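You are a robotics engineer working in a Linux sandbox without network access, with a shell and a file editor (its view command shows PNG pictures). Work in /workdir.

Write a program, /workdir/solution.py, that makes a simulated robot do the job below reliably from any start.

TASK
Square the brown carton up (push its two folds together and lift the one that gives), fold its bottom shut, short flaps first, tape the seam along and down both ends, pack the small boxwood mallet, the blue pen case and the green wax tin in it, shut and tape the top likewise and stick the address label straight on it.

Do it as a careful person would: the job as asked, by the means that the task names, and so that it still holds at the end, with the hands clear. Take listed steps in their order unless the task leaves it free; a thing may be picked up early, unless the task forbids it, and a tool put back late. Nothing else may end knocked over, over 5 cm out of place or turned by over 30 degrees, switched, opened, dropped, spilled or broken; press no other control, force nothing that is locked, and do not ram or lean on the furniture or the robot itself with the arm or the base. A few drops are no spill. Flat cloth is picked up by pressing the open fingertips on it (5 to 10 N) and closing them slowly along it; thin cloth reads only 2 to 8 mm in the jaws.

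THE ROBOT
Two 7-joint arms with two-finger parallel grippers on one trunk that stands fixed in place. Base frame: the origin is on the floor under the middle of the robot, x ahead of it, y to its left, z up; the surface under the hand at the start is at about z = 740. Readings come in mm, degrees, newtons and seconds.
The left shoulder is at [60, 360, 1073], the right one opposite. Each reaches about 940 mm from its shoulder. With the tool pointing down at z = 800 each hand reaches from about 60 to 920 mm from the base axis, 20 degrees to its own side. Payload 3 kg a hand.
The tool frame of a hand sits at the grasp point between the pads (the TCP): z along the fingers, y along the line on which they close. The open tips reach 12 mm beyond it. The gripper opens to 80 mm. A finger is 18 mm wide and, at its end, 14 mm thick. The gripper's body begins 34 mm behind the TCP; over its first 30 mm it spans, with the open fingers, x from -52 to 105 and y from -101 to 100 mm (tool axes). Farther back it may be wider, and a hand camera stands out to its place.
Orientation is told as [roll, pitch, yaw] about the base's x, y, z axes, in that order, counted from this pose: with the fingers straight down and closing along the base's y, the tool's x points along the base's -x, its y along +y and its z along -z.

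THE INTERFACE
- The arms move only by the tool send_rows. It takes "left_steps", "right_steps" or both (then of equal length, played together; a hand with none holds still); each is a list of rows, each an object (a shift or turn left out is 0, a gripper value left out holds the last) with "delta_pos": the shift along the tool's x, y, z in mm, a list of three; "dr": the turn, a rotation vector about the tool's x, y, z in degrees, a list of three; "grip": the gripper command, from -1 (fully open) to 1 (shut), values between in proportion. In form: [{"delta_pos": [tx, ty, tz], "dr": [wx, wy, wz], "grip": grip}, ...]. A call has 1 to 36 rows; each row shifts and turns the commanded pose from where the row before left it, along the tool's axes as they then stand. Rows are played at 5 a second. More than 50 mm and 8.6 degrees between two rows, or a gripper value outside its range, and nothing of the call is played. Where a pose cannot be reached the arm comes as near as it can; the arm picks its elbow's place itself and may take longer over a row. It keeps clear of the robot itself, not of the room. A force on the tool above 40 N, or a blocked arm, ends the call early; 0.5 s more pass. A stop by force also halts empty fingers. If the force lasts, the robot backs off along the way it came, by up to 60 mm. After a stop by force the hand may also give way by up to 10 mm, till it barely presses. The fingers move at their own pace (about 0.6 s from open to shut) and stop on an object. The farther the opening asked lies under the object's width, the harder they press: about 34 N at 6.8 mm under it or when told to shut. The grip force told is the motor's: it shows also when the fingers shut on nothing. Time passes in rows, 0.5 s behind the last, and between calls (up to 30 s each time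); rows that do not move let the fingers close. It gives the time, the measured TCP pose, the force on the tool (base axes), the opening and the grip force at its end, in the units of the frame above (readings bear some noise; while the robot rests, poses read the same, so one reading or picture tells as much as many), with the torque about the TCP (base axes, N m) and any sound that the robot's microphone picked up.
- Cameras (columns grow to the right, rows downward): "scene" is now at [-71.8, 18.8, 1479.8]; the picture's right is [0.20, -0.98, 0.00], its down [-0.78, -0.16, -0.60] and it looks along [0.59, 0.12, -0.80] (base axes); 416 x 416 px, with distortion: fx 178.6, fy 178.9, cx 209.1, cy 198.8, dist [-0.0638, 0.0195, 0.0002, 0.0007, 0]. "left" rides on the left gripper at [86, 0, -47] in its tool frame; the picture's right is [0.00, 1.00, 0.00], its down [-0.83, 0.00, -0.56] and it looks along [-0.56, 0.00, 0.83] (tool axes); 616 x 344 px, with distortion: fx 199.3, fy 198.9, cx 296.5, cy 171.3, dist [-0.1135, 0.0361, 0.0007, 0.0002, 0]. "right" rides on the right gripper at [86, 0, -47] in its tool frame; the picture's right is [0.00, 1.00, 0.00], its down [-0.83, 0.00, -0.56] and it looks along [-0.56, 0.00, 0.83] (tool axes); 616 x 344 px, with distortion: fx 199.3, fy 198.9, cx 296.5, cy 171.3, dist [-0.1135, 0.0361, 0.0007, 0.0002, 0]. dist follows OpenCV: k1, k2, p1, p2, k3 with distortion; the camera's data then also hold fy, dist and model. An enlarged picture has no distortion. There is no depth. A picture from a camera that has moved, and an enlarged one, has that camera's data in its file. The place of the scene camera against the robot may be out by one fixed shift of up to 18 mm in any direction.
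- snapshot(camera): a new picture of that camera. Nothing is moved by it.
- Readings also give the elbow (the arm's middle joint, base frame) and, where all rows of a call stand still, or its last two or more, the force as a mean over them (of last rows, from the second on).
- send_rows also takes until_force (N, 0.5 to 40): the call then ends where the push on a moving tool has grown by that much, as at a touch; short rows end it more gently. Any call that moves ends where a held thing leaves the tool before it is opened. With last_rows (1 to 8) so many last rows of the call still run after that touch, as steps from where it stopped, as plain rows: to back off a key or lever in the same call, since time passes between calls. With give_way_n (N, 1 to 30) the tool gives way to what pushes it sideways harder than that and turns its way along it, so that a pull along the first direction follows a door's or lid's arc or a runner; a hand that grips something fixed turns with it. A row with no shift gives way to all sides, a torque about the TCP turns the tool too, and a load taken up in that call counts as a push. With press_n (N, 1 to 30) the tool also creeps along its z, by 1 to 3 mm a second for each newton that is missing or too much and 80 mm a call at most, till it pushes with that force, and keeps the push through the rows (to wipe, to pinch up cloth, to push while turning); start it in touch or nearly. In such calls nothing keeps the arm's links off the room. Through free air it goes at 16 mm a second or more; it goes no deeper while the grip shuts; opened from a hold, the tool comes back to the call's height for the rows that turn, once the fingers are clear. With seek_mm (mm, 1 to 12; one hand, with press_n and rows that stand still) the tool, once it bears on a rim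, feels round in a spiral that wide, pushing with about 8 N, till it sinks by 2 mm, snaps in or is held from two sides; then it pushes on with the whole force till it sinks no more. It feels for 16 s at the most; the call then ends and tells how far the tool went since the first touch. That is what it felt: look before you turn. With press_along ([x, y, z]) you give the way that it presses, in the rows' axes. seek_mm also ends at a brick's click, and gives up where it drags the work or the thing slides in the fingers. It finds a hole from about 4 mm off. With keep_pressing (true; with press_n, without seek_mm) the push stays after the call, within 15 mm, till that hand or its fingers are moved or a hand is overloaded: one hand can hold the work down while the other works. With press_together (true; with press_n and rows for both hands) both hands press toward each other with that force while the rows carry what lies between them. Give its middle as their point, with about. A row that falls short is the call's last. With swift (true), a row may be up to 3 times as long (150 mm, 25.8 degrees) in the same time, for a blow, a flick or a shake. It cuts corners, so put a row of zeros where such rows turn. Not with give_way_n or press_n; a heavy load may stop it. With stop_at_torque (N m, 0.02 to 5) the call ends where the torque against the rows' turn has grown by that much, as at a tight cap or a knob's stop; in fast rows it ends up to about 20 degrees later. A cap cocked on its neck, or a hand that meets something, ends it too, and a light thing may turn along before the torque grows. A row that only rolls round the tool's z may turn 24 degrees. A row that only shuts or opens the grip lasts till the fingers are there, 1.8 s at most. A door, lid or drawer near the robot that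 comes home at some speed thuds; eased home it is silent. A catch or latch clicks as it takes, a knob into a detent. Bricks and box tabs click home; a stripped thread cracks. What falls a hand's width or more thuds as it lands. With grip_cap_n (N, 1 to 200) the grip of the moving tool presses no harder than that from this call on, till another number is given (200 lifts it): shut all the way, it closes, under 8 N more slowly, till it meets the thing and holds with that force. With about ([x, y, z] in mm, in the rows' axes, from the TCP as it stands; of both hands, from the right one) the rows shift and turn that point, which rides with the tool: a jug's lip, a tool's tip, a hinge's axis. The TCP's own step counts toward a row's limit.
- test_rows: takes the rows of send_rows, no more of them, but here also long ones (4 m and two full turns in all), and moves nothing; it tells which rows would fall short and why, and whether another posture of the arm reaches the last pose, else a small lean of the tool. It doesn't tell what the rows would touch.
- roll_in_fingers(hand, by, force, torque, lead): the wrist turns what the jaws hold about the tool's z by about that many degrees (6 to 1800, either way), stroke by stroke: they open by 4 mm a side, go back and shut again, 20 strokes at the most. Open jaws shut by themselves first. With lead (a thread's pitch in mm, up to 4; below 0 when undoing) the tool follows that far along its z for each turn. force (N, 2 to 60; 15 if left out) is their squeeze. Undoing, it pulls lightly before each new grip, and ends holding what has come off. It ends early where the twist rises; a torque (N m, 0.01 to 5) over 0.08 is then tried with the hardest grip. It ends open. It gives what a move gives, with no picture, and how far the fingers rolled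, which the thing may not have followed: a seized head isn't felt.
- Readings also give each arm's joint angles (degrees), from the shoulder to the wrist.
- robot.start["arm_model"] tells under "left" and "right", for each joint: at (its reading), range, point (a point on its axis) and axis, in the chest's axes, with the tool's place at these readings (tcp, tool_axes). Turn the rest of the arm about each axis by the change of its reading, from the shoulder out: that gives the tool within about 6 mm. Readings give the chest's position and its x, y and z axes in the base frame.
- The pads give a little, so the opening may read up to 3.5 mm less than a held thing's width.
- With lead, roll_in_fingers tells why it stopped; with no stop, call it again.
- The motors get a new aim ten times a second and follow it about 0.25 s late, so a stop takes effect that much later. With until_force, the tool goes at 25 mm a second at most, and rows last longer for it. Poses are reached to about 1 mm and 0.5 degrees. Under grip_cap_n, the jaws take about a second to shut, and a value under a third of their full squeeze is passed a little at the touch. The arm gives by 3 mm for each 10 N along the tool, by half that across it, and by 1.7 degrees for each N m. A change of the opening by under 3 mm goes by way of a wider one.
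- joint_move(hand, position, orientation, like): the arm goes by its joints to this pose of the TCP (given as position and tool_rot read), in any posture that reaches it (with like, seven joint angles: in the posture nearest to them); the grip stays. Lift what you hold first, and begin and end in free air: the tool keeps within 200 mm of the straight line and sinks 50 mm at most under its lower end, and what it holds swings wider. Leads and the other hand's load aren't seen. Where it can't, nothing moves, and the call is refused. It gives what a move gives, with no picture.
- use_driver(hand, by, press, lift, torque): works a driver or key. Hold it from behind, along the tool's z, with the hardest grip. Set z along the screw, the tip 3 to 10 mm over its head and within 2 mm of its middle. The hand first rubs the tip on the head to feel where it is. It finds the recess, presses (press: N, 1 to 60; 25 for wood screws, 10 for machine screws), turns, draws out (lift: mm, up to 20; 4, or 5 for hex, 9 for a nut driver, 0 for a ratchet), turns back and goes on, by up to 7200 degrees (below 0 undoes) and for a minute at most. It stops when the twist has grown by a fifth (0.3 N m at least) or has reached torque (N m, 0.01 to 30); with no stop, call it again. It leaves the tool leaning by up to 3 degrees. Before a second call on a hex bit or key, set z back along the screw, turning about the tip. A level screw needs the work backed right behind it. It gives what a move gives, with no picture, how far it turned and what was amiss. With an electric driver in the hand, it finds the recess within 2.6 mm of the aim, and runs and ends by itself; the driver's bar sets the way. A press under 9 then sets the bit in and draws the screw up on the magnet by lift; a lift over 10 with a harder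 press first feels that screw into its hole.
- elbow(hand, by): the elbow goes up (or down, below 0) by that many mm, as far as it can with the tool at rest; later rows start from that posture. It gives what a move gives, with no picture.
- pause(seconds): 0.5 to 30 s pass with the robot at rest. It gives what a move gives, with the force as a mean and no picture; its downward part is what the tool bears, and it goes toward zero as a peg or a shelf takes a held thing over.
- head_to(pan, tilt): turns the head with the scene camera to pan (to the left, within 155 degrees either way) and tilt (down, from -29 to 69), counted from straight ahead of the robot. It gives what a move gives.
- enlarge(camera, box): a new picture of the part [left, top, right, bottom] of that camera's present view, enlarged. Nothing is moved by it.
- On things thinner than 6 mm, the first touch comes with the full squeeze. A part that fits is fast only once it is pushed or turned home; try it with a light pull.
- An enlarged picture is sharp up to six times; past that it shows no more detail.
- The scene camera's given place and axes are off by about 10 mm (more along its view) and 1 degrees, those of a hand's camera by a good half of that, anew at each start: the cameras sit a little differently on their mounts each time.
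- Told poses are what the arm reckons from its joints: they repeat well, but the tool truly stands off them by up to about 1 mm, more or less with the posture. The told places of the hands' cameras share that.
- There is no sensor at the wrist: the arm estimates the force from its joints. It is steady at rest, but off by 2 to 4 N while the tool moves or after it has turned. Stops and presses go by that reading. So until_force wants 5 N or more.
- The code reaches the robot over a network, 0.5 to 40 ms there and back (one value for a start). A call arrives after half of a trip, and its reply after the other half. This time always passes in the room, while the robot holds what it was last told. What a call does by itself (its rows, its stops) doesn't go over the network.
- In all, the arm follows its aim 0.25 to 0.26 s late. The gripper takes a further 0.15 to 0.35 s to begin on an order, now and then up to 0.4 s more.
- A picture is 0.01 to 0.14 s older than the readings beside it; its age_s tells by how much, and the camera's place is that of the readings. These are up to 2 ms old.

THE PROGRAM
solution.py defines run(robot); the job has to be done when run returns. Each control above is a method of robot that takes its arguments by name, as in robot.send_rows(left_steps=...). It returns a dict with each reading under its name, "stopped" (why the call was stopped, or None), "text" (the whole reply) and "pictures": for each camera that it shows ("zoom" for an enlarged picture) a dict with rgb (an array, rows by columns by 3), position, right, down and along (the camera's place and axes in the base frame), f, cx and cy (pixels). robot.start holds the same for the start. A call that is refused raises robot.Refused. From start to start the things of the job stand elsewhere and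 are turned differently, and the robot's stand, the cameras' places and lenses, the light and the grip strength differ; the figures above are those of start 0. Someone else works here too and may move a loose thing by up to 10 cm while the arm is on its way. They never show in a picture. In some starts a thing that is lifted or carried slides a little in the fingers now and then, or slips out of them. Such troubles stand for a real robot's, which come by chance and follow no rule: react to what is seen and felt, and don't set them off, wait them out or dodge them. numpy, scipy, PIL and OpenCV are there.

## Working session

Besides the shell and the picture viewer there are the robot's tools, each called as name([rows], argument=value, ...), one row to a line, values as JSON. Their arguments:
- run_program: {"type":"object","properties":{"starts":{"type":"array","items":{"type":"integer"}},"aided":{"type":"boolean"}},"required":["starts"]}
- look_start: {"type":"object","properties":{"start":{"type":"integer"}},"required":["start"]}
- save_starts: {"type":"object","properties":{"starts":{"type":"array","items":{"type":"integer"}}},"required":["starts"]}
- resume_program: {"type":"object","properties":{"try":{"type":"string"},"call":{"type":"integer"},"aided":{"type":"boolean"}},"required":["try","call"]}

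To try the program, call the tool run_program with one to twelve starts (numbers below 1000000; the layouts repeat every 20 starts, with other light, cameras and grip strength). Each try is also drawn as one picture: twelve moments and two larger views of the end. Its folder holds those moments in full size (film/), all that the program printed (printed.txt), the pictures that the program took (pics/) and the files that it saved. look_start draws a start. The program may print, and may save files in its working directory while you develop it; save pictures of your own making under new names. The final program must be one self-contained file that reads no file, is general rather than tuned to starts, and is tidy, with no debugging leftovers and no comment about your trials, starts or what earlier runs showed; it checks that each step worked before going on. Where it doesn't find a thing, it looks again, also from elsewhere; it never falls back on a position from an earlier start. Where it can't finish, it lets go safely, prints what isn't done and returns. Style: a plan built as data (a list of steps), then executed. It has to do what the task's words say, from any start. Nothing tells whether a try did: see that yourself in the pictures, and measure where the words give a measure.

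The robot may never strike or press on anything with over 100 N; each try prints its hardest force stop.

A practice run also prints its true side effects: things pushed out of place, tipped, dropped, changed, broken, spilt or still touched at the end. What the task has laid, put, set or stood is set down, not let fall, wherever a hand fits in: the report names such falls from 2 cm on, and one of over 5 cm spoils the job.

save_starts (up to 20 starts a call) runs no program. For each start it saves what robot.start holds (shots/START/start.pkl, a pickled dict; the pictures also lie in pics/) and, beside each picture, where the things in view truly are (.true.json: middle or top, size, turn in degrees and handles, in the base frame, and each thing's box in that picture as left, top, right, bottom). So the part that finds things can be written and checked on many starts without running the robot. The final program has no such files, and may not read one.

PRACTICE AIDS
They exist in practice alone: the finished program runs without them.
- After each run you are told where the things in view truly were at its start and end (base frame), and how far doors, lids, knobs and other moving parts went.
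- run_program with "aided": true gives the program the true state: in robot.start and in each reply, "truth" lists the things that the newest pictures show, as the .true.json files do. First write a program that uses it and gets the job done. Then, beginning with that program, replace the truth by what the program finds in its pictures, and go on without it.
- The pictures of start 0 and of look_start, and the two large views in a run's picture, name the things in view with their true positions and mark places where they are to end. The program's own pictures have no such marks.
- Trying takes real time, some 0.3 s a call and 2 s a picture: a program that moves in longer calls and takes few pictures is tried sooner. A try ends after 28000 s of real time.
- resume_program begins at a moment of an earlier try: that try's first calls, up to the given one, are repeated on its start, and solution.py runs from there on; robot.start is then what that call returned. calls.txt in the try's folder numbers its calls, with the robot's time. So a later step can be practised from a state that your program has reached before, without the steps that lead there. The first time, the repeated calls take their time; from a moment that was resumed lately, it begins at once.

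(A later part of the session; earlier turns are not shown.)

View /workdir/view/g.png

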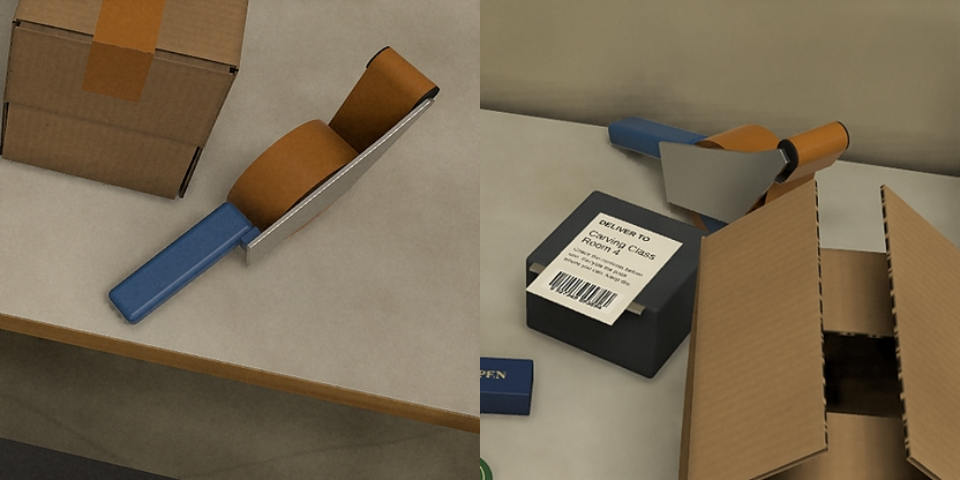

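```bash
cd /workdir; wc -l src/*.py; cat src/a_core.py src/b1_room.py
```

```text
  337 src/a_core.py
   67 src/b1_room.py
  339 src/b2_see.py
  349 src/c1_skills.py
  128 src/c2_square.py
  139 src/d_pack.py
   80 src/e_label.py
  156 src/f_room.py
  416 src/g_job.py
 2011 total
"""Squares a flat carton up, tapes its bottom, packs it, tapes its top and labels it.

Lengths are in mm, angles in degrees, forces in N. Heights in a Place count from the table.
"""
from collections import namedtuple
from contextlib import suppress
from functools import cache
from itertools import permutations, product

import cv2
import numpy as np
from scipy import ndimage, optimize, signal
from scipy.spatial.transform import Rotation

# ---------------------------------------------------------------- geometry

X, Y, Z = np.eye(3)
TABLE = 740.0
HANDS = ("left", "right")
SIDE = {"left": 1, "right": -1}
ELBOW_ROOM = 385.0   # a wall runs along the robot's left side
REACH = 340, 780     # from a shoulder to its wrist
TWISTS, ROLLS = (0, 20, -20, 40, -40, 60, -60), (0, -130, 130)   # of the upper arm and of the forearm
FINGERS_DOWN = np.diag([-1.0, 1.0, -1.0])


class Failed(Exception):
    """A step did not work."""


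def vec(*values):
    return np.array(values, float)


def unit(v):
    return np.asarray(v, float) / np.linalg.norm(v)


def sin(angle):
    return np.sin(np.radians(angle))


def cos(angle):
    return np.cos(np.radians(angle))


def heading(v):
    return np.degrees(np.arctan2(v[1], v[0]))


def wrap(angle, period=360):
    return (angle + period / 2) % period - period / 2


def rot(axis, angle):
    return Rotation.from_rotvec(unit(axis) * np.radians(angle)).as_matrix()


def turn_between(a, b):
    """The rotation vector that takes axes a to axes b, in a's own axes."""
    return Rotation.from_matrix(a.T @ b).as_rotvec(degrees=True)


def tool_axes(camera_side, lean=0.0):
    """Fingers down, hand camera toward camera_side, the wrist leaning that way by lean."""
    upright = np.column_stack([camera_side, np.cross(camera_side, Z), -Z])
    return rot(np.cross(Z, camera_side), lean) @ upright


class Pose(namedtuple("Pose", "p R gap", defaults=(None,))):
    """Place and axes of a tool, with the opening of its fingers (None: as it is)."""

    def plus(self, shift):
        return self._replace(p=self.p + shift)

    def with_gap(self, gap):
        return self._replace(gap=gap)

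    def toward(self, other, share):
        turn = Rotation.from_rotvec(share * turn_between(self.R, other.R), degrees=True)
        return Pose(self.p + share * (other.p - self.p), self.R @ turn.as_matrix(), other.gap)


class Place:
    """A level frame on the table. Calling it takes a Pose in it to the base frame."""

    def __init__(self, x, y, yaw=0.0):
        self.x, self.y, self.yaw = float(x), float(y), float(yaw)
        self.p, self.R = vec(x, y, TABLE), rot(Z, yaw)

    def __call__(self, pose):
        return Pose(self.at(pose.p), self.R @ pose.R, pose.gap)

    def at(self, points):
        return self.p + np.asarray(points, float) @ self.R.T

    def moved(self, x=0.0, y=0.0, yaw=0.0):
        return Place(*self.at((x, y, 0))[:2], self.yaw + yaw)

    def inside(self, pose):
        return Pose((pose.p - self.p) @ self.R, self.R.T @ pose.R, pose.gap)

    def toward(self, other, share):
        return Place(*(self.p + share * (other.p - self.p))[:2], self.yaw + share * wrap(other.yaw - self.yaw))


# ---------------------------------------------------------------- the arms

class ArmModel:
    """Kinematics of one arm, used to ask for postures with the elbow up."""

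    def __init__(self, model, chest, chest_axes):
        self.at, self.range = np.array(model["at"]), np.array(model["range"])
        self.points = chest + np.array(model["point"]) @ chest_axes
        self.axes = np.array(model["axis"]) @ chest_axes
        self.tcp = chest + np.array(model["tcp"]) @ chest_axes
        self.tool = (np.array(model["tool_axes"]) @ chest_axes).T

    def forward(self, joints):
        """The tool's pose, the Jacobian (metres and radians) and the elbow at these joint angles."""
        R, t, lines = np.eye(3), np.zeros(3), []
        for point, axis, angle in zip(self.points, self.axes, joints - self.at):
            lines.append((R @ point + t, R @ axis))
            turn = rot(axis, angle)
            R, t = R @ turn, t + R @ (point - turn @ point)
        tcp = R @ self.tcp + t
        jacobian = np.array([np.r_[np.cross(a, tcp - p) / 1000, a] for p, a in lines]).T
        return Pose(tcp, R @ self.tool), jacobian, lines[3][0]

    def nearer(self, joints, goal, keep_twist=False):
        """One step of the joints toward goal, the least that will do, as the arm takes it."""
        now, jacobian, _ = self.forward(joints)
        if keep_twist:
            jacobian[:, 2] = 0
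        error = np.r_[(goal.p - now.p) / 1000, np.radians(now.R @ turn_between(now.R, goal.R))]
        return joints + np.degrees(jacobian.T @ np.linalg.solve(jacobian @ jacobian.T + 1e-4 * np.eye(6), error))

    def posture(self, goal, twist=0, roll=0):
        """Joint angles for goal with that twist of the upper arm (0: elbow up) and about that roll of the forearm."""
        joints = vec(-heading(goal.p - self.points[0]) - twist, 10, twist, 130, roll, 55, -45)
        begin = self.forward(joints)[0]
        for share in np.minimum(np.arange(1, 17) / 12, 1):
            joints = self.nearer(joints, begin.toward(goal, share), keep_twist=True)
        middle = self.range.mean(axis=1)
        return middle + wrap(joints - middle)

    def margins(self, joints, way):
        """How far the arm, led from joints through way, is at each pose from its limits, straight joints and the wall."""
        margins = []
        for pose in way:
            joints = self.nearer(self.nearer(joints, pose), pose)
            reached, _, elbow = self.forward(joints)
            limits = [*(joints - self.range[:, 0]), *(self.range[:, 1] - joints), abs(joints[5]), joints[3] - 35,
                      ELBOW_ROOM - elbow[1]]
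            margins.append(min(limits) - np.linalg.norm(reached.p - pose.p))
        return np.array(margins)

    def best_posture(self, way, twists=TWISTS, rolls=(0,)):
        """The least margin and the joint angles of the best posture to begin way in; earlier twists are preferred."""
        rated = []
        for rank, twist in enumerate(twists):
            for roll in rolls:
                joints = self.posture(way[0], twist, roll)
                margins = self.margins(joints, way)
                if margins.min() > 12:
                    return margins.min(), joints
                rated.append((np.cumprod(margins > 0).sum(), margins.min() - rank, margins.min(), joints))
        return max(rated, key=lambda entry: entry[:2])[2:]

    def with_wrist(self, joints, angle):
        """The joint angles with the last one at angle, or as near as keeps it well off its stop."""
        return np.r_[joints[:6], np.clip(angle, *(self.range[6] + (22, -22)))]

    def wrist(self, pose):
        """The way from the shoulder to the wrist."""
        return pose.p - 207 * pose.R[:, 2] - self.points[1]

    def span(self, pose):
        return np.linalg.norm(self.wrist(pose)[:2])

    def within_reach(self, pose, nearest=REACH[0]):
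        """The pose, shifted from or to the shoulder if the elbow cannot fold or stretch that far."""
        x, y, z = self.wrist(pose)
        least, most = np.sqrt(np.maximum(np.square([nearest, REACH[1]]) - z ** 2, 0))
        return pose.plus((np.clip(np.hypot(x, y), least, most) - np.hypot(x, y)) * unit((x, y, 0)))


class Arms:
    """Moves the hands through poses of the base frame and keeps the last readings."""

    def __init__(self, robot):
        self.robot, self.now, self.heard, self.holding = robot, robot.start, [], set()
        self.aim = {hand: self.pose(hand) for hand in HANDS}
        chest = np.array(self.now["chest position"]), np.array(self.now["chest axes"])
        self.model = {hand: ArmModel(robot.start["arm_model"][hand], *chest) for hand in HANDS}

    def pose(self, hand):
        turn = Rotation.from_euler("xyz", self.now[hand + "_tool_rot"], degrees=True)
        return Pose(vec(*self.now[hand + "_position"]), turn.as_matrix() @ FINGERS_DOWN)

    def force(self, hand):
        return vec(*self.now[hand + "_wrist_force"])

    def torque(self, hand):
        return vec(*self.now[hand + "_wrist_torque"])

    def gap(self, hand):
        return self.now[hand + "_finger_gap"]

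    def joints(self, hand):
        return vec(*self.now[hand + "_joint angles"])

    def call(self, name, **arguments):
        reply = getattr(self.robot, name)(**arguments)
        if "left_position" in reply:
            self.now = reply
        self.holding -= {hand for hand in HANDS if f"({hand} hand): the held thing left" in (reply.get("stopped") or "")}
        for line in reply["text"].splitlines():
            if line.startswith("heard:"):
                self.heard += [sound.strip() for sound in line[6:].split(",")]
        return reply

    def picture(self, camera):
        return self.call("snapshot", camera=camera)["pictures"][camera]

    def wait(self, seconds):
        self.call("pause", seconds=seconds)

    def try_move(self, left=None, right=None, step=40.0, turn=8.0, dwell=0, **options):
        """Takes each hand through its pose or list of poses. Returns why it stopped early, or None."""
        ways = {hand: [self.aim[hand]] + ([way] if isinstance(way, Pose) else list(way))
                for hand, way in zip(HANDS, (left, right)) if way is not None}
        rows = []
        for i in range(1, len(next(iter(ways.values())))):
            legs = {hand: way[i - 1:i + 1] for hand, way in ways.items()}
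            count = 1 + int(max(max(np.linalg.norm(b.p - a.p) / step, np.linalg.norm(turn_between(a.R, b.R)) / turn)
                                for a, b in legs.values()) - 1e-6)
            rows += [{hand: a.toward(b, k / count) for hand, (a, b) in legs.items()} for k in range(1, count + 1)]
        rows += rows[-1:] * dwell
        while rows:
            count = self._rows_with_elbow_in(rows[:36])
            if count < min(3, len(rows)):
                way = [self.aim["left"]] + [row["left"] for row in rows]
                self.swing("left", way[0], self.model["left"].best_posture(way, rolls=ROLLS)[1])
                count = self._rows_with_elbow_in(rows[:36])
            stopped = self._send(rows[:count], options) if count else "the left elbow has no room"
            if stopped:
                return stopped
            rows = rows[count:]
        return None

    def _rows_with_elbow_in(self, rows):
        """How many rows can be played before the left elbow swings out toward the wall."""
        model, joints = self.model["left"], self.joints("left")
        limit = max(ELBOW_ROOM, model.forward(joints)[2][1] + 1.5)
        for count, row in enumerate(rows if "left" in rows[0] else ()):
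            joints = model.nearer(model.nearer(joints, row["left"]), row["left"])
            if model.forward(joints)[2][1] > limit:
                return count
        return len(rows)

    def _send(self, rows, options):
        steps = {hand: [] for hand in rows[0]}
        for row in rows:
            for hand, pose in row.items():
                last, self.aim[hand] = self.aim[hand], pose.with_gap(None)
                steps[hand].append({"delta_pos": (last.R.T @ (pose.p - last.p)).tolist(),
                                    "dr": turn_between(last.R, pose.R).tolist()})
                if pose.gap is not None:
                    steps[hand][-1]["grip"] = float(np.clip(1 - pose.gap / 40, -1, 1))
                if pose.gap:
                    self.holding.discard(hand)
        stopped = self.call("send_rows", **{hand + "_steps": s for hand, s in steps.items()}, **options)["stopped"]
        for hand in HANDS:
            miss = np.linalg.norm(self.pose(hand).p - self.aim[hand].p)
            short = hand in steps and miss > 8 + 0.5 * np.linalg.norm(self.force(hand))
            if stopped or short:
                self.aim[hand] = self.pose(hand)
            if short and not stopped:
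                return f"the {hand} hand fell {miss:.0f} mm short"
        return stopped

    def move(self, left=None, right=None, **options):
        stopped = self.try_move(left, right, **options)
        if stopped:
            raise Failed(stopped)

    def go(self, hand, way, **options):
        self.move(**{hand: way}, **options)

    def shift(self, hand, by, **options):
        self.go(hand, self.aim[hand].plus(by), **options)

    def grip(self, hand, gap):
        self.go(hand, self.aim[hand].with_gap(gap))

    def grasp(self, hand, *widths):
        self.grip(hand, 0)
        self.holding.add(hand)
        self.check_hold(hand, *widths)

    def check_hold(self, hand, *widths):
        if all(abs(self.gap(hand) - width) > 6 for width in widths):
            self.holding.discard(hand)
            raise Failed(f"the {hand} fingers hold {self.gap(hand):.0f} mm instead of {widths[0]:.0f}")

    def swing(self, hand, goal, like=None):
        """Goes to goal by the joints, through free air. Returns whether the arm could."""
        angles = Rotation.from_matrix(goal.R @ FINGERS_DOWN).as_euler("xyz", degrees=True)
        like = self.model[hand].best_posture([goal])[1] if like is None else like
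        try:
            stopped = self.call("joint_move", hand=hand, position=goal.p.tolist(), orientation=angles.tolist(),
                                like=like.tolist())["stopped"]
        except self.robot.Refused:
            return False
        self.aim[hand] = self.pose(hand)
        if stopped:
            raise Failed(stopped)
        return True

    def turn_wrist(self, hand, goal):
        """Turns the last joint to where goal needs it; its stop rules out some of the short ways round."""
        model, joints = self.model[hand], self.joints(hand)
        needed = model.best_posture([goal])[1]
        turned = model.with_wrist(joints, needed[6])
        if abs(turned[6] - joints[6]) > 45:
            self.swing(hand, Pose(self.aim[hand].p, model.forward(turned)[0].R), turned)
        if abs(turned[6] - needed[6]) > 3:   # rows that run into the stop would throw the elbow out
            self.swing(hand, goal, needed)

    def set_elbow(self, hand, way=(), twists=TWISTS):
        """Changes the arm's posture, if another one is clearly better for going on through way."""
        model, way = self.model[hand], [self.aim[hand], *way]
        margin, joints = model.best_posture(way, twists)
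        if (abs(self.joints(hand)[2] - joints[2]) > (25 if twists is TWISTS else 8)
                or model.margins(self.joints(hand), way).min() < min(margin - 1, 8)):
            self.swing(hand, way[0], joints)


# ---------------------------------------------------------------- shapes and free room

LEAFLET_LEAN = 27.0
HEAD = vec(-70, 0, 1480)

# A block is (x, y, half length, half width, corner radius, height) in its thing's Place.
SHAPES = {
    "pen case": [(0, 0, 75, 20, 0, 24)],
    "tin": [(0, 0, 28, 28, 28, 24)],
    "mallet": [(-52, 0, 46, 27, 8, 54), (45, 0, 53, 14, 5, 42)],    # x toward the handle
    "feeder": [(26, 0, 59, 60, 0, 76), (0, 0, 57, 38, 0, 76)],      # from the label's middle, x away from its free end
    "gun": [(-88, -17, 66, 11, 0, 46), (35, 10, 53, 53, 53, 60), (70, -40, 84, 23, 0, 60)],
    "leaflet": [(98 + x / 2, 0, 98 - x / 2, 212, 0, 1.97 * (x + 12)) for x in range(0, 130, 12)],   # from its foot
    "table": [(0, 515, 2000, 500, 0, 2000), (1200, 0, 500, 2000, 0, 2000)],   # from its near left corner: the walls
    "flat carton": [(0, 0, 137, 206, 0, 13)],
    "shut carton": [(0, 0, 124, 89, 0, 245)],
    "taped carton": [(0, 0, 124, 89, 0, 105)],
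    "open carton": [(0, 0, 124, 89, 0, 190), (0, 0, 122, 155, 0, 165)],
}


def lattice(xs, ys, zs, pitch=15):
    axes = [np.linspace(a, b, 2 + int(abs(b - a) / pitch)) for a, b in (xs, ys, zs)]
    return np.stack(np.meshgrid(*axes), -1).reshape(-1, 3)


HAND = np.vstack([lattice((-20, 20), (-102, 102), (-34, -40)), lattice((-30, 30), (-102, 102), (-60, -95), 25),
                  lattice((-52, -30), (-16, 16), (-44, -82), 25), lattice((75, 110), (-22, 22), (-50, -85), 25),
                  lattice((-45, 45), (-45, 45), (-110, -260), 40)])
FLAT = lattice((-137, 137), (-206, 206), (5, 5), 20)[::2]
STANDING = lattice((-124, 124), (-89, 89), (5, 5), 20)[::2]


def hand_points(pose):
    finger = lattice((-10, 10), (pose.gap / 2, pose.gap / 2 + 15), (12, -34))
    return pose.p + np.vstack([HAND, finger, finger * (1, -1, 1)]) @ pose.R.T


def hands_at(*poses):
    return np.vstack([hand_points(pose) for pose in poses])


def outline(name, place):
    """Points all over a thing, at a low height."""
    points = []
    for x, y, a, b, radius, _ in SHAPES[name]:
        a, b = a - 0.2 * radius, b - 0.2 * radius
        points.append(lattice((x - a, x + a), (y - b, y + b), (5, 5))[::2])
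    return place.at(np.vstack(points))


def clearance(points, things):
    """The least distance from the points to the things, a dict of Places; below 0 inside one."""
    least = np.inf
    for name, place in things.items():
        local = (points - place.p) @ place.R
        for x, y, a, b, radius, height in SHAPES[name]:
            over = np.abs(local[:, :2] - (x, y)) - (a - radius, b - radius)
            beside = np.linalg.norm(np.maximum(over, 0), axis=1) + np.minimum(over.max(axis=1), 0) - radius
            least = min(least, np.maximum(beside, local[:, 2] - height).min())
    return least


def without(things, *names):
    return {name: place for name, place in things.items() if name not in names}
```

```bash
cd /workdir; cat src/c1_skills.py
```

```text
# ---------------------------------------------------------------- the carton

HALF_LENGTH, HALF_WIDTH = 122.0, 87.0   # from the middle to the walls' middle planes
CARD, FLAP = 3.5, 85.0
RIM_UPSIDE_DOWN, RIM_UPRIGHT = 187.0, 103.0   # height of the upper long flaps' creases
SHORT_DROP = 4.0                              # the short flaps' creases lie this much lower


def on_flap(out, crease, angle, lean, reach, off=0.0, inside=False):
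    """Both fingertips on a flap that is folded inward by angle, reach from its crease."""
    side = -1 if inside else 1
    along, normal = Z * cos(angle) - out * sin(angle), side * (Z * sin(angle) + out * cos(angle))
    R = tool_axes(out, lean)
    contacts = [(reach, R @ vec(-9 * side, 0, 12)), (reach - 18, R @ vec(9 * side, 0, 12)),
                (FLAP, R @ vec(-9 * side, 0, 12 - FLAP + reach))]
    distance, corner = min(contacts, key=lambda contact: normal @ contact[1])
    return Pose(crease + distance * along - corner + (CARD / 2 + off) * normal, R, 60)


def on_long_flap(hand, rim, angle, off=0.0, inside=False):
    out = SIDE[hand] * Y
    lean, reach = (20, 65) if inside else (35, np.interp(angle, [-53, -15, 40], [68, 72, 60]))
    return on_flap(out, HALF_WIDTH * out + rim * Z, angle, lean, reach, off, inside)


def on_short_flap(end, rim, angle, off=0.0):
    """At the far end (1) the hand begins upright, as the arm is nearly stretched there."""
    lean = np.interp(angle, [0, 40], [0, 15]) if end > 0 else 22
    return on_flap(end * X, HALF_LENGTH * end * X + (rim - SHORT_DROP) * Z, angle, lean, 62, off)


def sweep(first, last, step=5.0):
    return np.linspace(first, last, int(np.ceil(abs(last - first) / step)) + 1)


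def both(arms, place, way, **options):
    """Moves both hands; way(hand) gives a hand's poses in place."""
    arms.move(*([place(pose) for pose in way(hand)] for hand in HANDS), **options)


def hover(arms, height, **goals):
    """Takes hands over their goals without going below height, and sets their wrists and elbows right."""
    def raised(hand, pose):
        return arms.model[hand].within_reach(pose.plus(Z * max(0, TABLE + height - pose.p[2])))

    low = {hand: raised(hand, arms.aim[hand]) for hand in goals if arms.aim[hand].p[2] < TABLE + height - 5}
    if low:
        arms.move(**low)
    goals = {hand: raised(hand, goal) for hand, goal in goals.items()}
    for hand, goal in goals.items():
        arms.turn_wrist(hand, goal)
    arms.move(**goals, step=46, turn=8.3)
    for hand in goals:
        arms.set_elbow(hand)


def spread_long_flaps(arms, box, rim):
    def way(hand):
        def at(angle, off=0.0):
            return on_long_flap(hand, rim, angle, off, inside=True)
        return ([at(0, 14)] + [at(a) for a in sweep(0, -98)] + [at(-98)] * 6
                + [at(a, 4) for a in sweep(-95, -45, 10)] + [at(-45, 4).plus(70 * Z)])

    hover(arms, rim + 125, **{hand: box(way(hand)[0]) for hand in HANDS})
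    box.confirm()
    both(arms, box, way)


def fold_short_flaps(arms, box, rim):
    far = "left" if box.at(HALF_LENGTH * X)[1] > 0 else "right"

    def at(hand, angle, off=0.0):
        return on_short_flap(1 if hand == far else -1, rim, angle, off)

    hover(arms, rim + 115, **{hand: box(at(hand, 0, 18)) for hand in HANDS})
    box.confirm()
    both(arms, box, lambda hand: [at(hand, 0, 18)] + [at(hand, a) for a in sweep(0, 110)])
    arms.wait(15)
    both(arms, box, lambda hand: [at(hand, a, 4) for a in sweep(105, 55, 10)] + [at(hand, 20, 4).plus(45 * Z)])


def fold_long_flaps(arms, box, rim):
    def halfway(hand):
        beside = on_long_flap(hand, rim, -53, 15)
        return [box(pose) for pose in [beside.plus(33 * SIDE[hand] * Y), beside]
                + [on_long_flap(hand, rim, a) for a in sweep(-53, 45)]]

    on_shorts = box(Pose(vec(0, 30, rim - 6), tool_axes(Y), 80))
    hover(arms, rim + 110, left=on_shorts, right=halfway("right")[0])
    box.confirm()
    arms.move(on_shorts.plus(50 * Z), halfway("right")[0])
    arms.move(on_shorts, halfway("right")[1], step=8)
    arms.go("right", halfway("right")[2:])
    arms.go("left", box(Pose(vec(0, 45, rim + 90), tool_axes(Y), 60)), step=15)
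    hover(arms, rim + 110, left=halfway("left")[0])
    arms.go("left", halfway("left"))
    both(arms, box, lambda hand: [on_long_flap(hand, rim, a) for a in sweep(50, 92)])
    arms.wait(10)
    both(arms, box, lambda hand: [on_long_flap(hand, rim, a, 4) for a in sweep(85, 40)]
         + [on_long_flap(hand, rim, 40, 4).plus(60 * Z)])


# ---------------------------------------------------------------- the tape gun

# The gun's frame as it lies: x toward its head, y toward the side of its roll.
# A push on the roller may turn the handle in the jaws, which it pries open by 1 mm for each 5 degrees, till the
# gun bears on a finger: with the jaws right at the roll, that is at once one way and after 30 degrees the other.
GUN_GRIP = Pose(vec(-27, -17, 34), tool_axes(-X))
TAIL_GRIP = Pose(vec(-133, 17, 24), tool_axes(X))   # of the overturned gun
ROLLER, ROLLER_RADIUS, GUN_HANDLE = vec(141.5, -50.5, 29), 12.0, 22.0
FAR_LEG, NEAR_LEG = 39.0, 47.0   # how far under the rim the roller begins and ends; the tape reaches a little farther


def holding_gun(x, z, pitch):
    """The hand that has the roller at (x, z) over the seam, the gun's head pitched down by pitch."""
    head = rot(Y, pitch) @ X
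    axes = np.column_stack([head, np.cross(-Y, head), -Y])
    return Pose(vec(x, 0, z) + axes @ (GUN_GRIP.p - ROLLER), axes @ GUN_GRIP.R)


def take_gun(arms, gun, grip=GUN_GRIP):
    behind = gun(grip.plus(-15 * X))
    hover(arms, 300, right=behind.with_gap(52))
    arms.go("right", behind.plus(55 * Z))
    gun.confirm()
    arms.go("right", [behind, behind.with_gap(26)], step=15, dwell=4)
    arms.go("right", gun(grip.plus(X)), step=4)
    arms.go("right", gun(grip.plus(6 * X)).with_gap(0), step=0.7)
    arms.grasp("right", GUN_HANDLE)


def handle_in_view(eye):
    """Two widths of the held gun's handle and the row where it ends, in pixels; they change if it slides."""
    if not eye:
        return np.zeros(3)
    hue = eye.look().hue
    patches, _ = ndimage.label(hue[..., 1] - hue[..., 0] > 0.34)
    widths = (patches == np.bincount(patches[patches > 0], minlength=2)[1:].argmax() + 1).sum(axis=1)
    return vec(np.median(widths[10:50]), np.median(widths[160:200]), np.sum(np.clip(widths[200:] / 30, 0, 1)))


def set_gun_down(arms, place, grip=GUN_GRIP):
    arms.go("right", place(grip).plus(25 * Z), step=25)
    arms.try_move(right=place(grip), step=4, until_force=12)
    arms.grip("right", arms.gap("right") + 8)
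    behind = place(grip.plus(-12 * X))
    arms.go("right", [behind, behind.plus(30 * Z), behind.plus(200 * Z)])


def drag_gun(arms, roll, goal):
    """Presses the right fingertips on the gun's roll and slides that to goal."""
    touch = roll(Pose(vec(0, -5, 70), tool_axes(-Y, 22), 40))
    hover(arms, 300, right=touch)
    arms.go("right", touch.plus(60 * Z), step=25)
    feel(arms, "right", touch, 12, above=15, below=25)
    arms.try_move(right=arms.aim["right"].plus(goal.p - roll.p), step=8)
    arms.shift("right", 200 * Z)


def carry_gun(arms, gun, grip, goal, laying):
    take_gun(arms, gun, grip)
    arms.shift("right", 60 * Z, step=12)
    hover(arms, 300, right=goal(laying))
    set_gun_down(arms, goal, laying)


def turn_gun_over(arms, gun, grip, goal, laying):
    """Raises the gun by its tail, in a light grip that lets it swing to plumb, and lays it down on its other side."""
    def way(place, pose):
        arc = [Pose((150 - 0.4 * angle) * X + rot(Y, angle) @ (pose.p - 150 * X), rot(Y, -0.25 * angle) @ pose.R)
               for angle in sweep(0, 75, 3)]
        return [place(pose) for pose in (*arc, arc[-1].plus(45 * Z), Pose(arc[-1].p + 90 * Z, pose.R))]

    hover(arms, 300, right=gun(grip).with_gap(52))
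    arms.go("right", [arms.model["right"].within_reach(gun(grip).plus(150 * Z)), gun(grip).plus(45 * Z)])
    gun.confirm()
    try:
        arms.go("right", gun(grip), step=12, grip_cap_n=21)
        arms.grasp("right", GUN_HANDLE)
        arms.go("right", way(gun, grip), step=20)
        hover(arms, 360, right=way(goal, laying)[-1])
        arms.go("right", way(goal, laying)[::-1], step=15)
        arms.grip("right", 40)
    finally:
        arms.try_move(right=arms.aim["right"].plus(40 * Z), grip_cap_n=200)


def press_flaps(arms, box, rim):
    """The left hand holds both long flaps shut, one fingertip on each."""
    R = tool_axes(-X, 25)

    def at(angle):
        tip = vec(-75, 0, rim + 57 * cos(angle) + CARD / 2 * sin(angle))
        return box(Pose(tip - R @ vec(9, 0, 12), R, min(80, 2 * (HALF_WIDTH - 57 * sin(angle)))))

    hover(arms, rim + 110, left=at(55))
    box.confirm()
    arms.go("left", [at(55).plus(25 * Z)] + [at(a) for a in sweep(55, 96, 4)], dwell=3)


def feel_for_top(arms, at, z):
    """Lowers the roller, at(z), step by step till the wrist gives; returns the z at which it first touches."""
    arms.go("right", at(z), step=5, dwell=3)
    free, axes = arms.force("right")[2], arms.pose("right").R
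    while z > -9:
        z -= 1.2
        arms.go("right", at(z), dwell=2)
        push = max(arms.force("right")[2] - free, abs(turn_between(axes, arms.pose("right").R)[2]) / 0.075)
        log('  top %.1f' % z, '%.1f' % (arms.force("right")[2] - free), '%.2f' % turn_between(axes, arms.pose("right").R)[2])  # DEV
        if push > 4.5:
            return z + 0.25 * push
    raise Failed("the roller does not meet the carton")


def push_roller(arms, at, depths, twists, enough):
    """Pushes and then twists the roller, at(depth, twist), into a wall till enough() holds; returns depth and twist."""
    arms.heard.clear()
    for push in (*product(depths, [0]), *product(depths[-1:], twists)):
        arms.go("right", at(*push), step=3, turn=1.5, dwell=2)
        if enough():
            break
    return push


def near_wall_pitch(arms, box):
    """The flattest pitch of the gun that leaves the arm room at the near wall, or None. A flat gun pries the jaws less."""
    return next((pitch for pitch in range(26, 42, 3)
                 if arms.model["right"].span(box(holding_gun(-HALF_LENGTH - 7, 0, pitch))) > 264 + 1.3 * box.yaw), None)


def run_tape(arms, box, rim):
    """Rolls the tape up the far wall, along the seam and down the near wall, and tips the blade in to cut it."""
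    wall, top = HALF_LENGTH + CARD / 2 + ROLLER_RADIUS, rim + CARD / 2 + ROLLER_RADIUS
    first, last, longer = rim - FAR_LEG, rim - NEAR_LEG, 0.0

    def gun(x, z, pitch, twist=0.0):
        pose = holding_gun(x - longer * cos(pitch), z + longer * sin(pitch), pitch)
        return box(pose._replace(R=rot(Y, twist) @ pose.R))

    depth, twist = push_roller(arms, lambda depth, twist: gun(wall - depth, first, 80, twist), (3, 6, 9), range(2, 21, 3),
                               lambda: "rip" in arms.heard)
    if "rip" not in arms.heard:
        arms.go("right", gun(wall + 14, first, 80), step=5, turn=3)
        raise Failed("the tape does not catch on the carton")
    arms.go("right", [gun(wall - depth - 2, z, 80, twist) for z in (first, rim - 5)], step=5, dwell=1)
    arms.go("right", [gun(wall - 9, rim + 4, 78), gun(wall - 13, rim + 12, 75), gun(120, top + 4 + 0.4 * twist, 70)], step=4, turn=1.5)
    longer = feel_for_top(arms, lambda z: gun(118, top + z, 70), 5 + 0.4 * twist) / sin(70)
    arms.go("right", [gun(x, top - 1.6, 70) for x in (118, 66)], step=6, dwell=1)

    R = tool_axes(Y, 35)
    hold = box(Pose(vec(20, 62, rim + CARD / 2) - R @ vec(9, 0, 12), R, 80))
    arms.shift("left", vec(-10, 0, 30), step=10)
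    arms.shift("left", vec(-20, 20, 50))
    arms.swing("left", hold.plus(vec(-70, 60, 70)))
    arms.go("left", [hold.plus(vec(-70, 60, 60)), hold.plus(vec(0, 15, 15))])
    arms.go("left", [hold.plus(5 * Z), hold.plus(-7 * Z)], step=5, dwell=1)

    arms.go("right", [gun(x, top - np.interp(x, [-60, 66], [2.6, 1.6]), np.interp(x, [-100, 66], [52, 70]))
                      for x in sweep(60, -120, 9)], dwell=1)
    flat = near_wall_pitch(arms, box) or 41
    arms.go("right", [gun(-wall + 3, top - 3, 52), gun(-wall - 10, top - 5, 51), gun(-wall - 10, rim - 3, 48),
                      gun(-wall - 3, rim - 3, flat)], step=4, turn=2, dwell=3)
    firm = arms.torque("right")[1] + sin(flat) + 0.2 * cos(flat)   # 6 N on the roller
    depth, twist = push_roller(arms, lambda depth, twist: gun(depth - wall, rim - 3, flat, -twist), (3, 5, 7, 9), sweep(1.5, 45, 1.5),
                               lambda: arms.torque("right")[1] > firm)
    log('  near', flat, depth, twist, arms.heard)  # DEV
    arms.go("right", [gun(depth + more - wall, z, flat, -twist) for z, more in ((rim - 3, 1), (last, 2.5))], step=5, dwell=2)
    arms.heard.clear()
    for more, pitch in product((2, 6), range(46, 70, 5)):
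        blade = max(0, 27 * sin(pitch) - 11 * cos(pitch) - ROLLER_RADIUS)
        arms.go("right", gun(depth + more - wall - blade, last, pitch, -twist), turn=1.5, dwell=2)
        if "snap" in arms.heard:
            break
    arms.go("right", gun(-wall - 18 - blade, last, max(pitch, 56), -twist), step=4)


def tape_seam(arms, box, rim, gun, home):
    """Takes the gun, tapes the seam and lays the gun down at home."""
    press_flaps(arms, box, rim)
    take_gun(arms, gun)
    handle, ready = handle_in_view(gun.eye), HALF_LENGTH + ROLLER_RADIUS + 16
    try:
        arms.shift("right", 20 * Z, step=5)
        arms.go("right", [arms.aim["right"].plus(150 * Z), box(holding_gun(ready + 5, 160, 80).plus(-150 * Y)),
                          *(box(holding_gun(ready, z, 80)) for z in (150, rim - FAR_LEG))], step=20, turn=5)
        log('  handle', I(handle_in_view(gun.eye) - handle))  # DEV
        if np.any(np.abs(handle_in_view(gun.eye) - handle) > (13, 13, 12)):
            raise Failed("the gun has slid in the fingers")
        run_tape(arms, box, rim)
    finally:
        if "right" in arms.holding:
            aside = holding_gun(max(-40, box.inside(arms.aim["right"]).p[0]), rim + 85, 80).plus(-170 * Y)
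            arms.move(arms.aim["left"].plus(60 * Z), arms.aim["right"].plus(125 * Z), step=25)
            grip = Pose(GUN_GRIP.p, rot(Z, 5 * max(0, arms.gap("right") - GUN_HANDLE)) @ GUN_GRIP.R)
            arms.go("right", [box(aside), home(grip).plus(190 * Z)], step=25, turn=6)
            set_gun_down(arms, home, grip)


def squeezing(hand, height, lean, camera_up, off=-5.0):
    """The edges of both fingertips on a long wall."""
    out = SIDE[hand] * Y
    R = tool_axes(-out, -lean) if camera_up else tool_axes(out, lean)
    edge = R @ vec(9 if camera_up else -9, 0, 12)
    return Pose((HALF_WIDTH + CARD / 2 + off) * out + height * Z - edge, R, 80)


def move_box(arms, box, rim, spread, way):
    """Carries the carton through the Places of way: by its long flaps if they are spread, else by its walls."""
    def taking(hand):
        if not spread:
            return [squeezing(hand, rim - 15, 25, False, off) for off in (25, 4, -5)]
        R = rot(X, -50 * SIDE[hand]) @ tool_axes(-X)
        return [Pose(vec(0, SIDE[hand] * HALF_WIDTH, rim) - reach * R[:, 2], R, gap) for reach, gap in ((125, 50), (72, 50), (72, 0))]

    hover(arms, rim + 110, **{hand: box(taking(hand)[0]) for hand in HANDS})
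    box.confirm()
    both(arms, box, lambda hand: taking(hand)[:1])
    both(arms, box, taking, step=6, dwell=4)
    arms.move(*([place(taking(hand)[-1].plus(7 * Z)) for place in way] for hand in HANDS), step=8, turn=2)
    both(arms, way[-1], lambda hand: taking(hand)[-1:], step=3, dwell=2)
    both(arms, way[-1], lambda hand: taking(hand)[1:2], step=6, dwell=3)
    both(arms, way[-1], lambda hand: taking(hand)[:1], step=12)


def turn_over(arms, box, goal):
    """Squeezes the long walls between the fingertips of both hands and rolls the carton over."""
    def rolled(hand, angle):
        level = squeezing(hand, 230, 90, True)
        return level._replace(R=rot(Y, -angle) @ level.R)

    hover(arms, 260, **{hand: box(squeezing(hand, 110, 50, True, 40)) for hand in HANDS})
    box.confirm()
    both(arms, box, lambda hand: [squeezing(hand, 110, 50, True, 15)])
    both(arms, box, lambda hand: [squeezing(hand, 110, 50, True)], step=3, dwell=2)
    try:
        both(arms, box, lambda hand: [squeezing(hand, 130, 50, True)], step=6)
        both(arms, box, lambda hand: [squeezing(hand, 130 + 2.5 * (a - 50), a, True) for a in sweep(50, 90, 4)])
        both(arms, goal, lambda hand: [rolled(hand, 0)], step=10, turn=2)
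        both(arms, goal, lambda hand: [rolled(hand, a) for a in sweep(0, 180, 6)])
        both(arms, goal, lambda hand: [squeezing(hand, np.interp(a, [30, 90], [128, 230]), a, False) for a in sweep(90, 30, 4)])
        both(arms, goal, lambda hand: [squeezing(hand, 106, 30, False)], step=3, dwell=2)
    except Failed:
        down = max(0, arms.aim["left"].p[2] - TABLE - 115)
        arms.try_move(*(arms.aim[hand].plus(-down * Z) for hand in HANDS), step=5, until_force=8)
        raise
    both(arms, goal, lambda hand: [squeezing(hand, 107, 30, False, 25)], step=8)
    both(arms, goal, lambda hand: [squeezing(hand, 230, 30, False, 30)])
```

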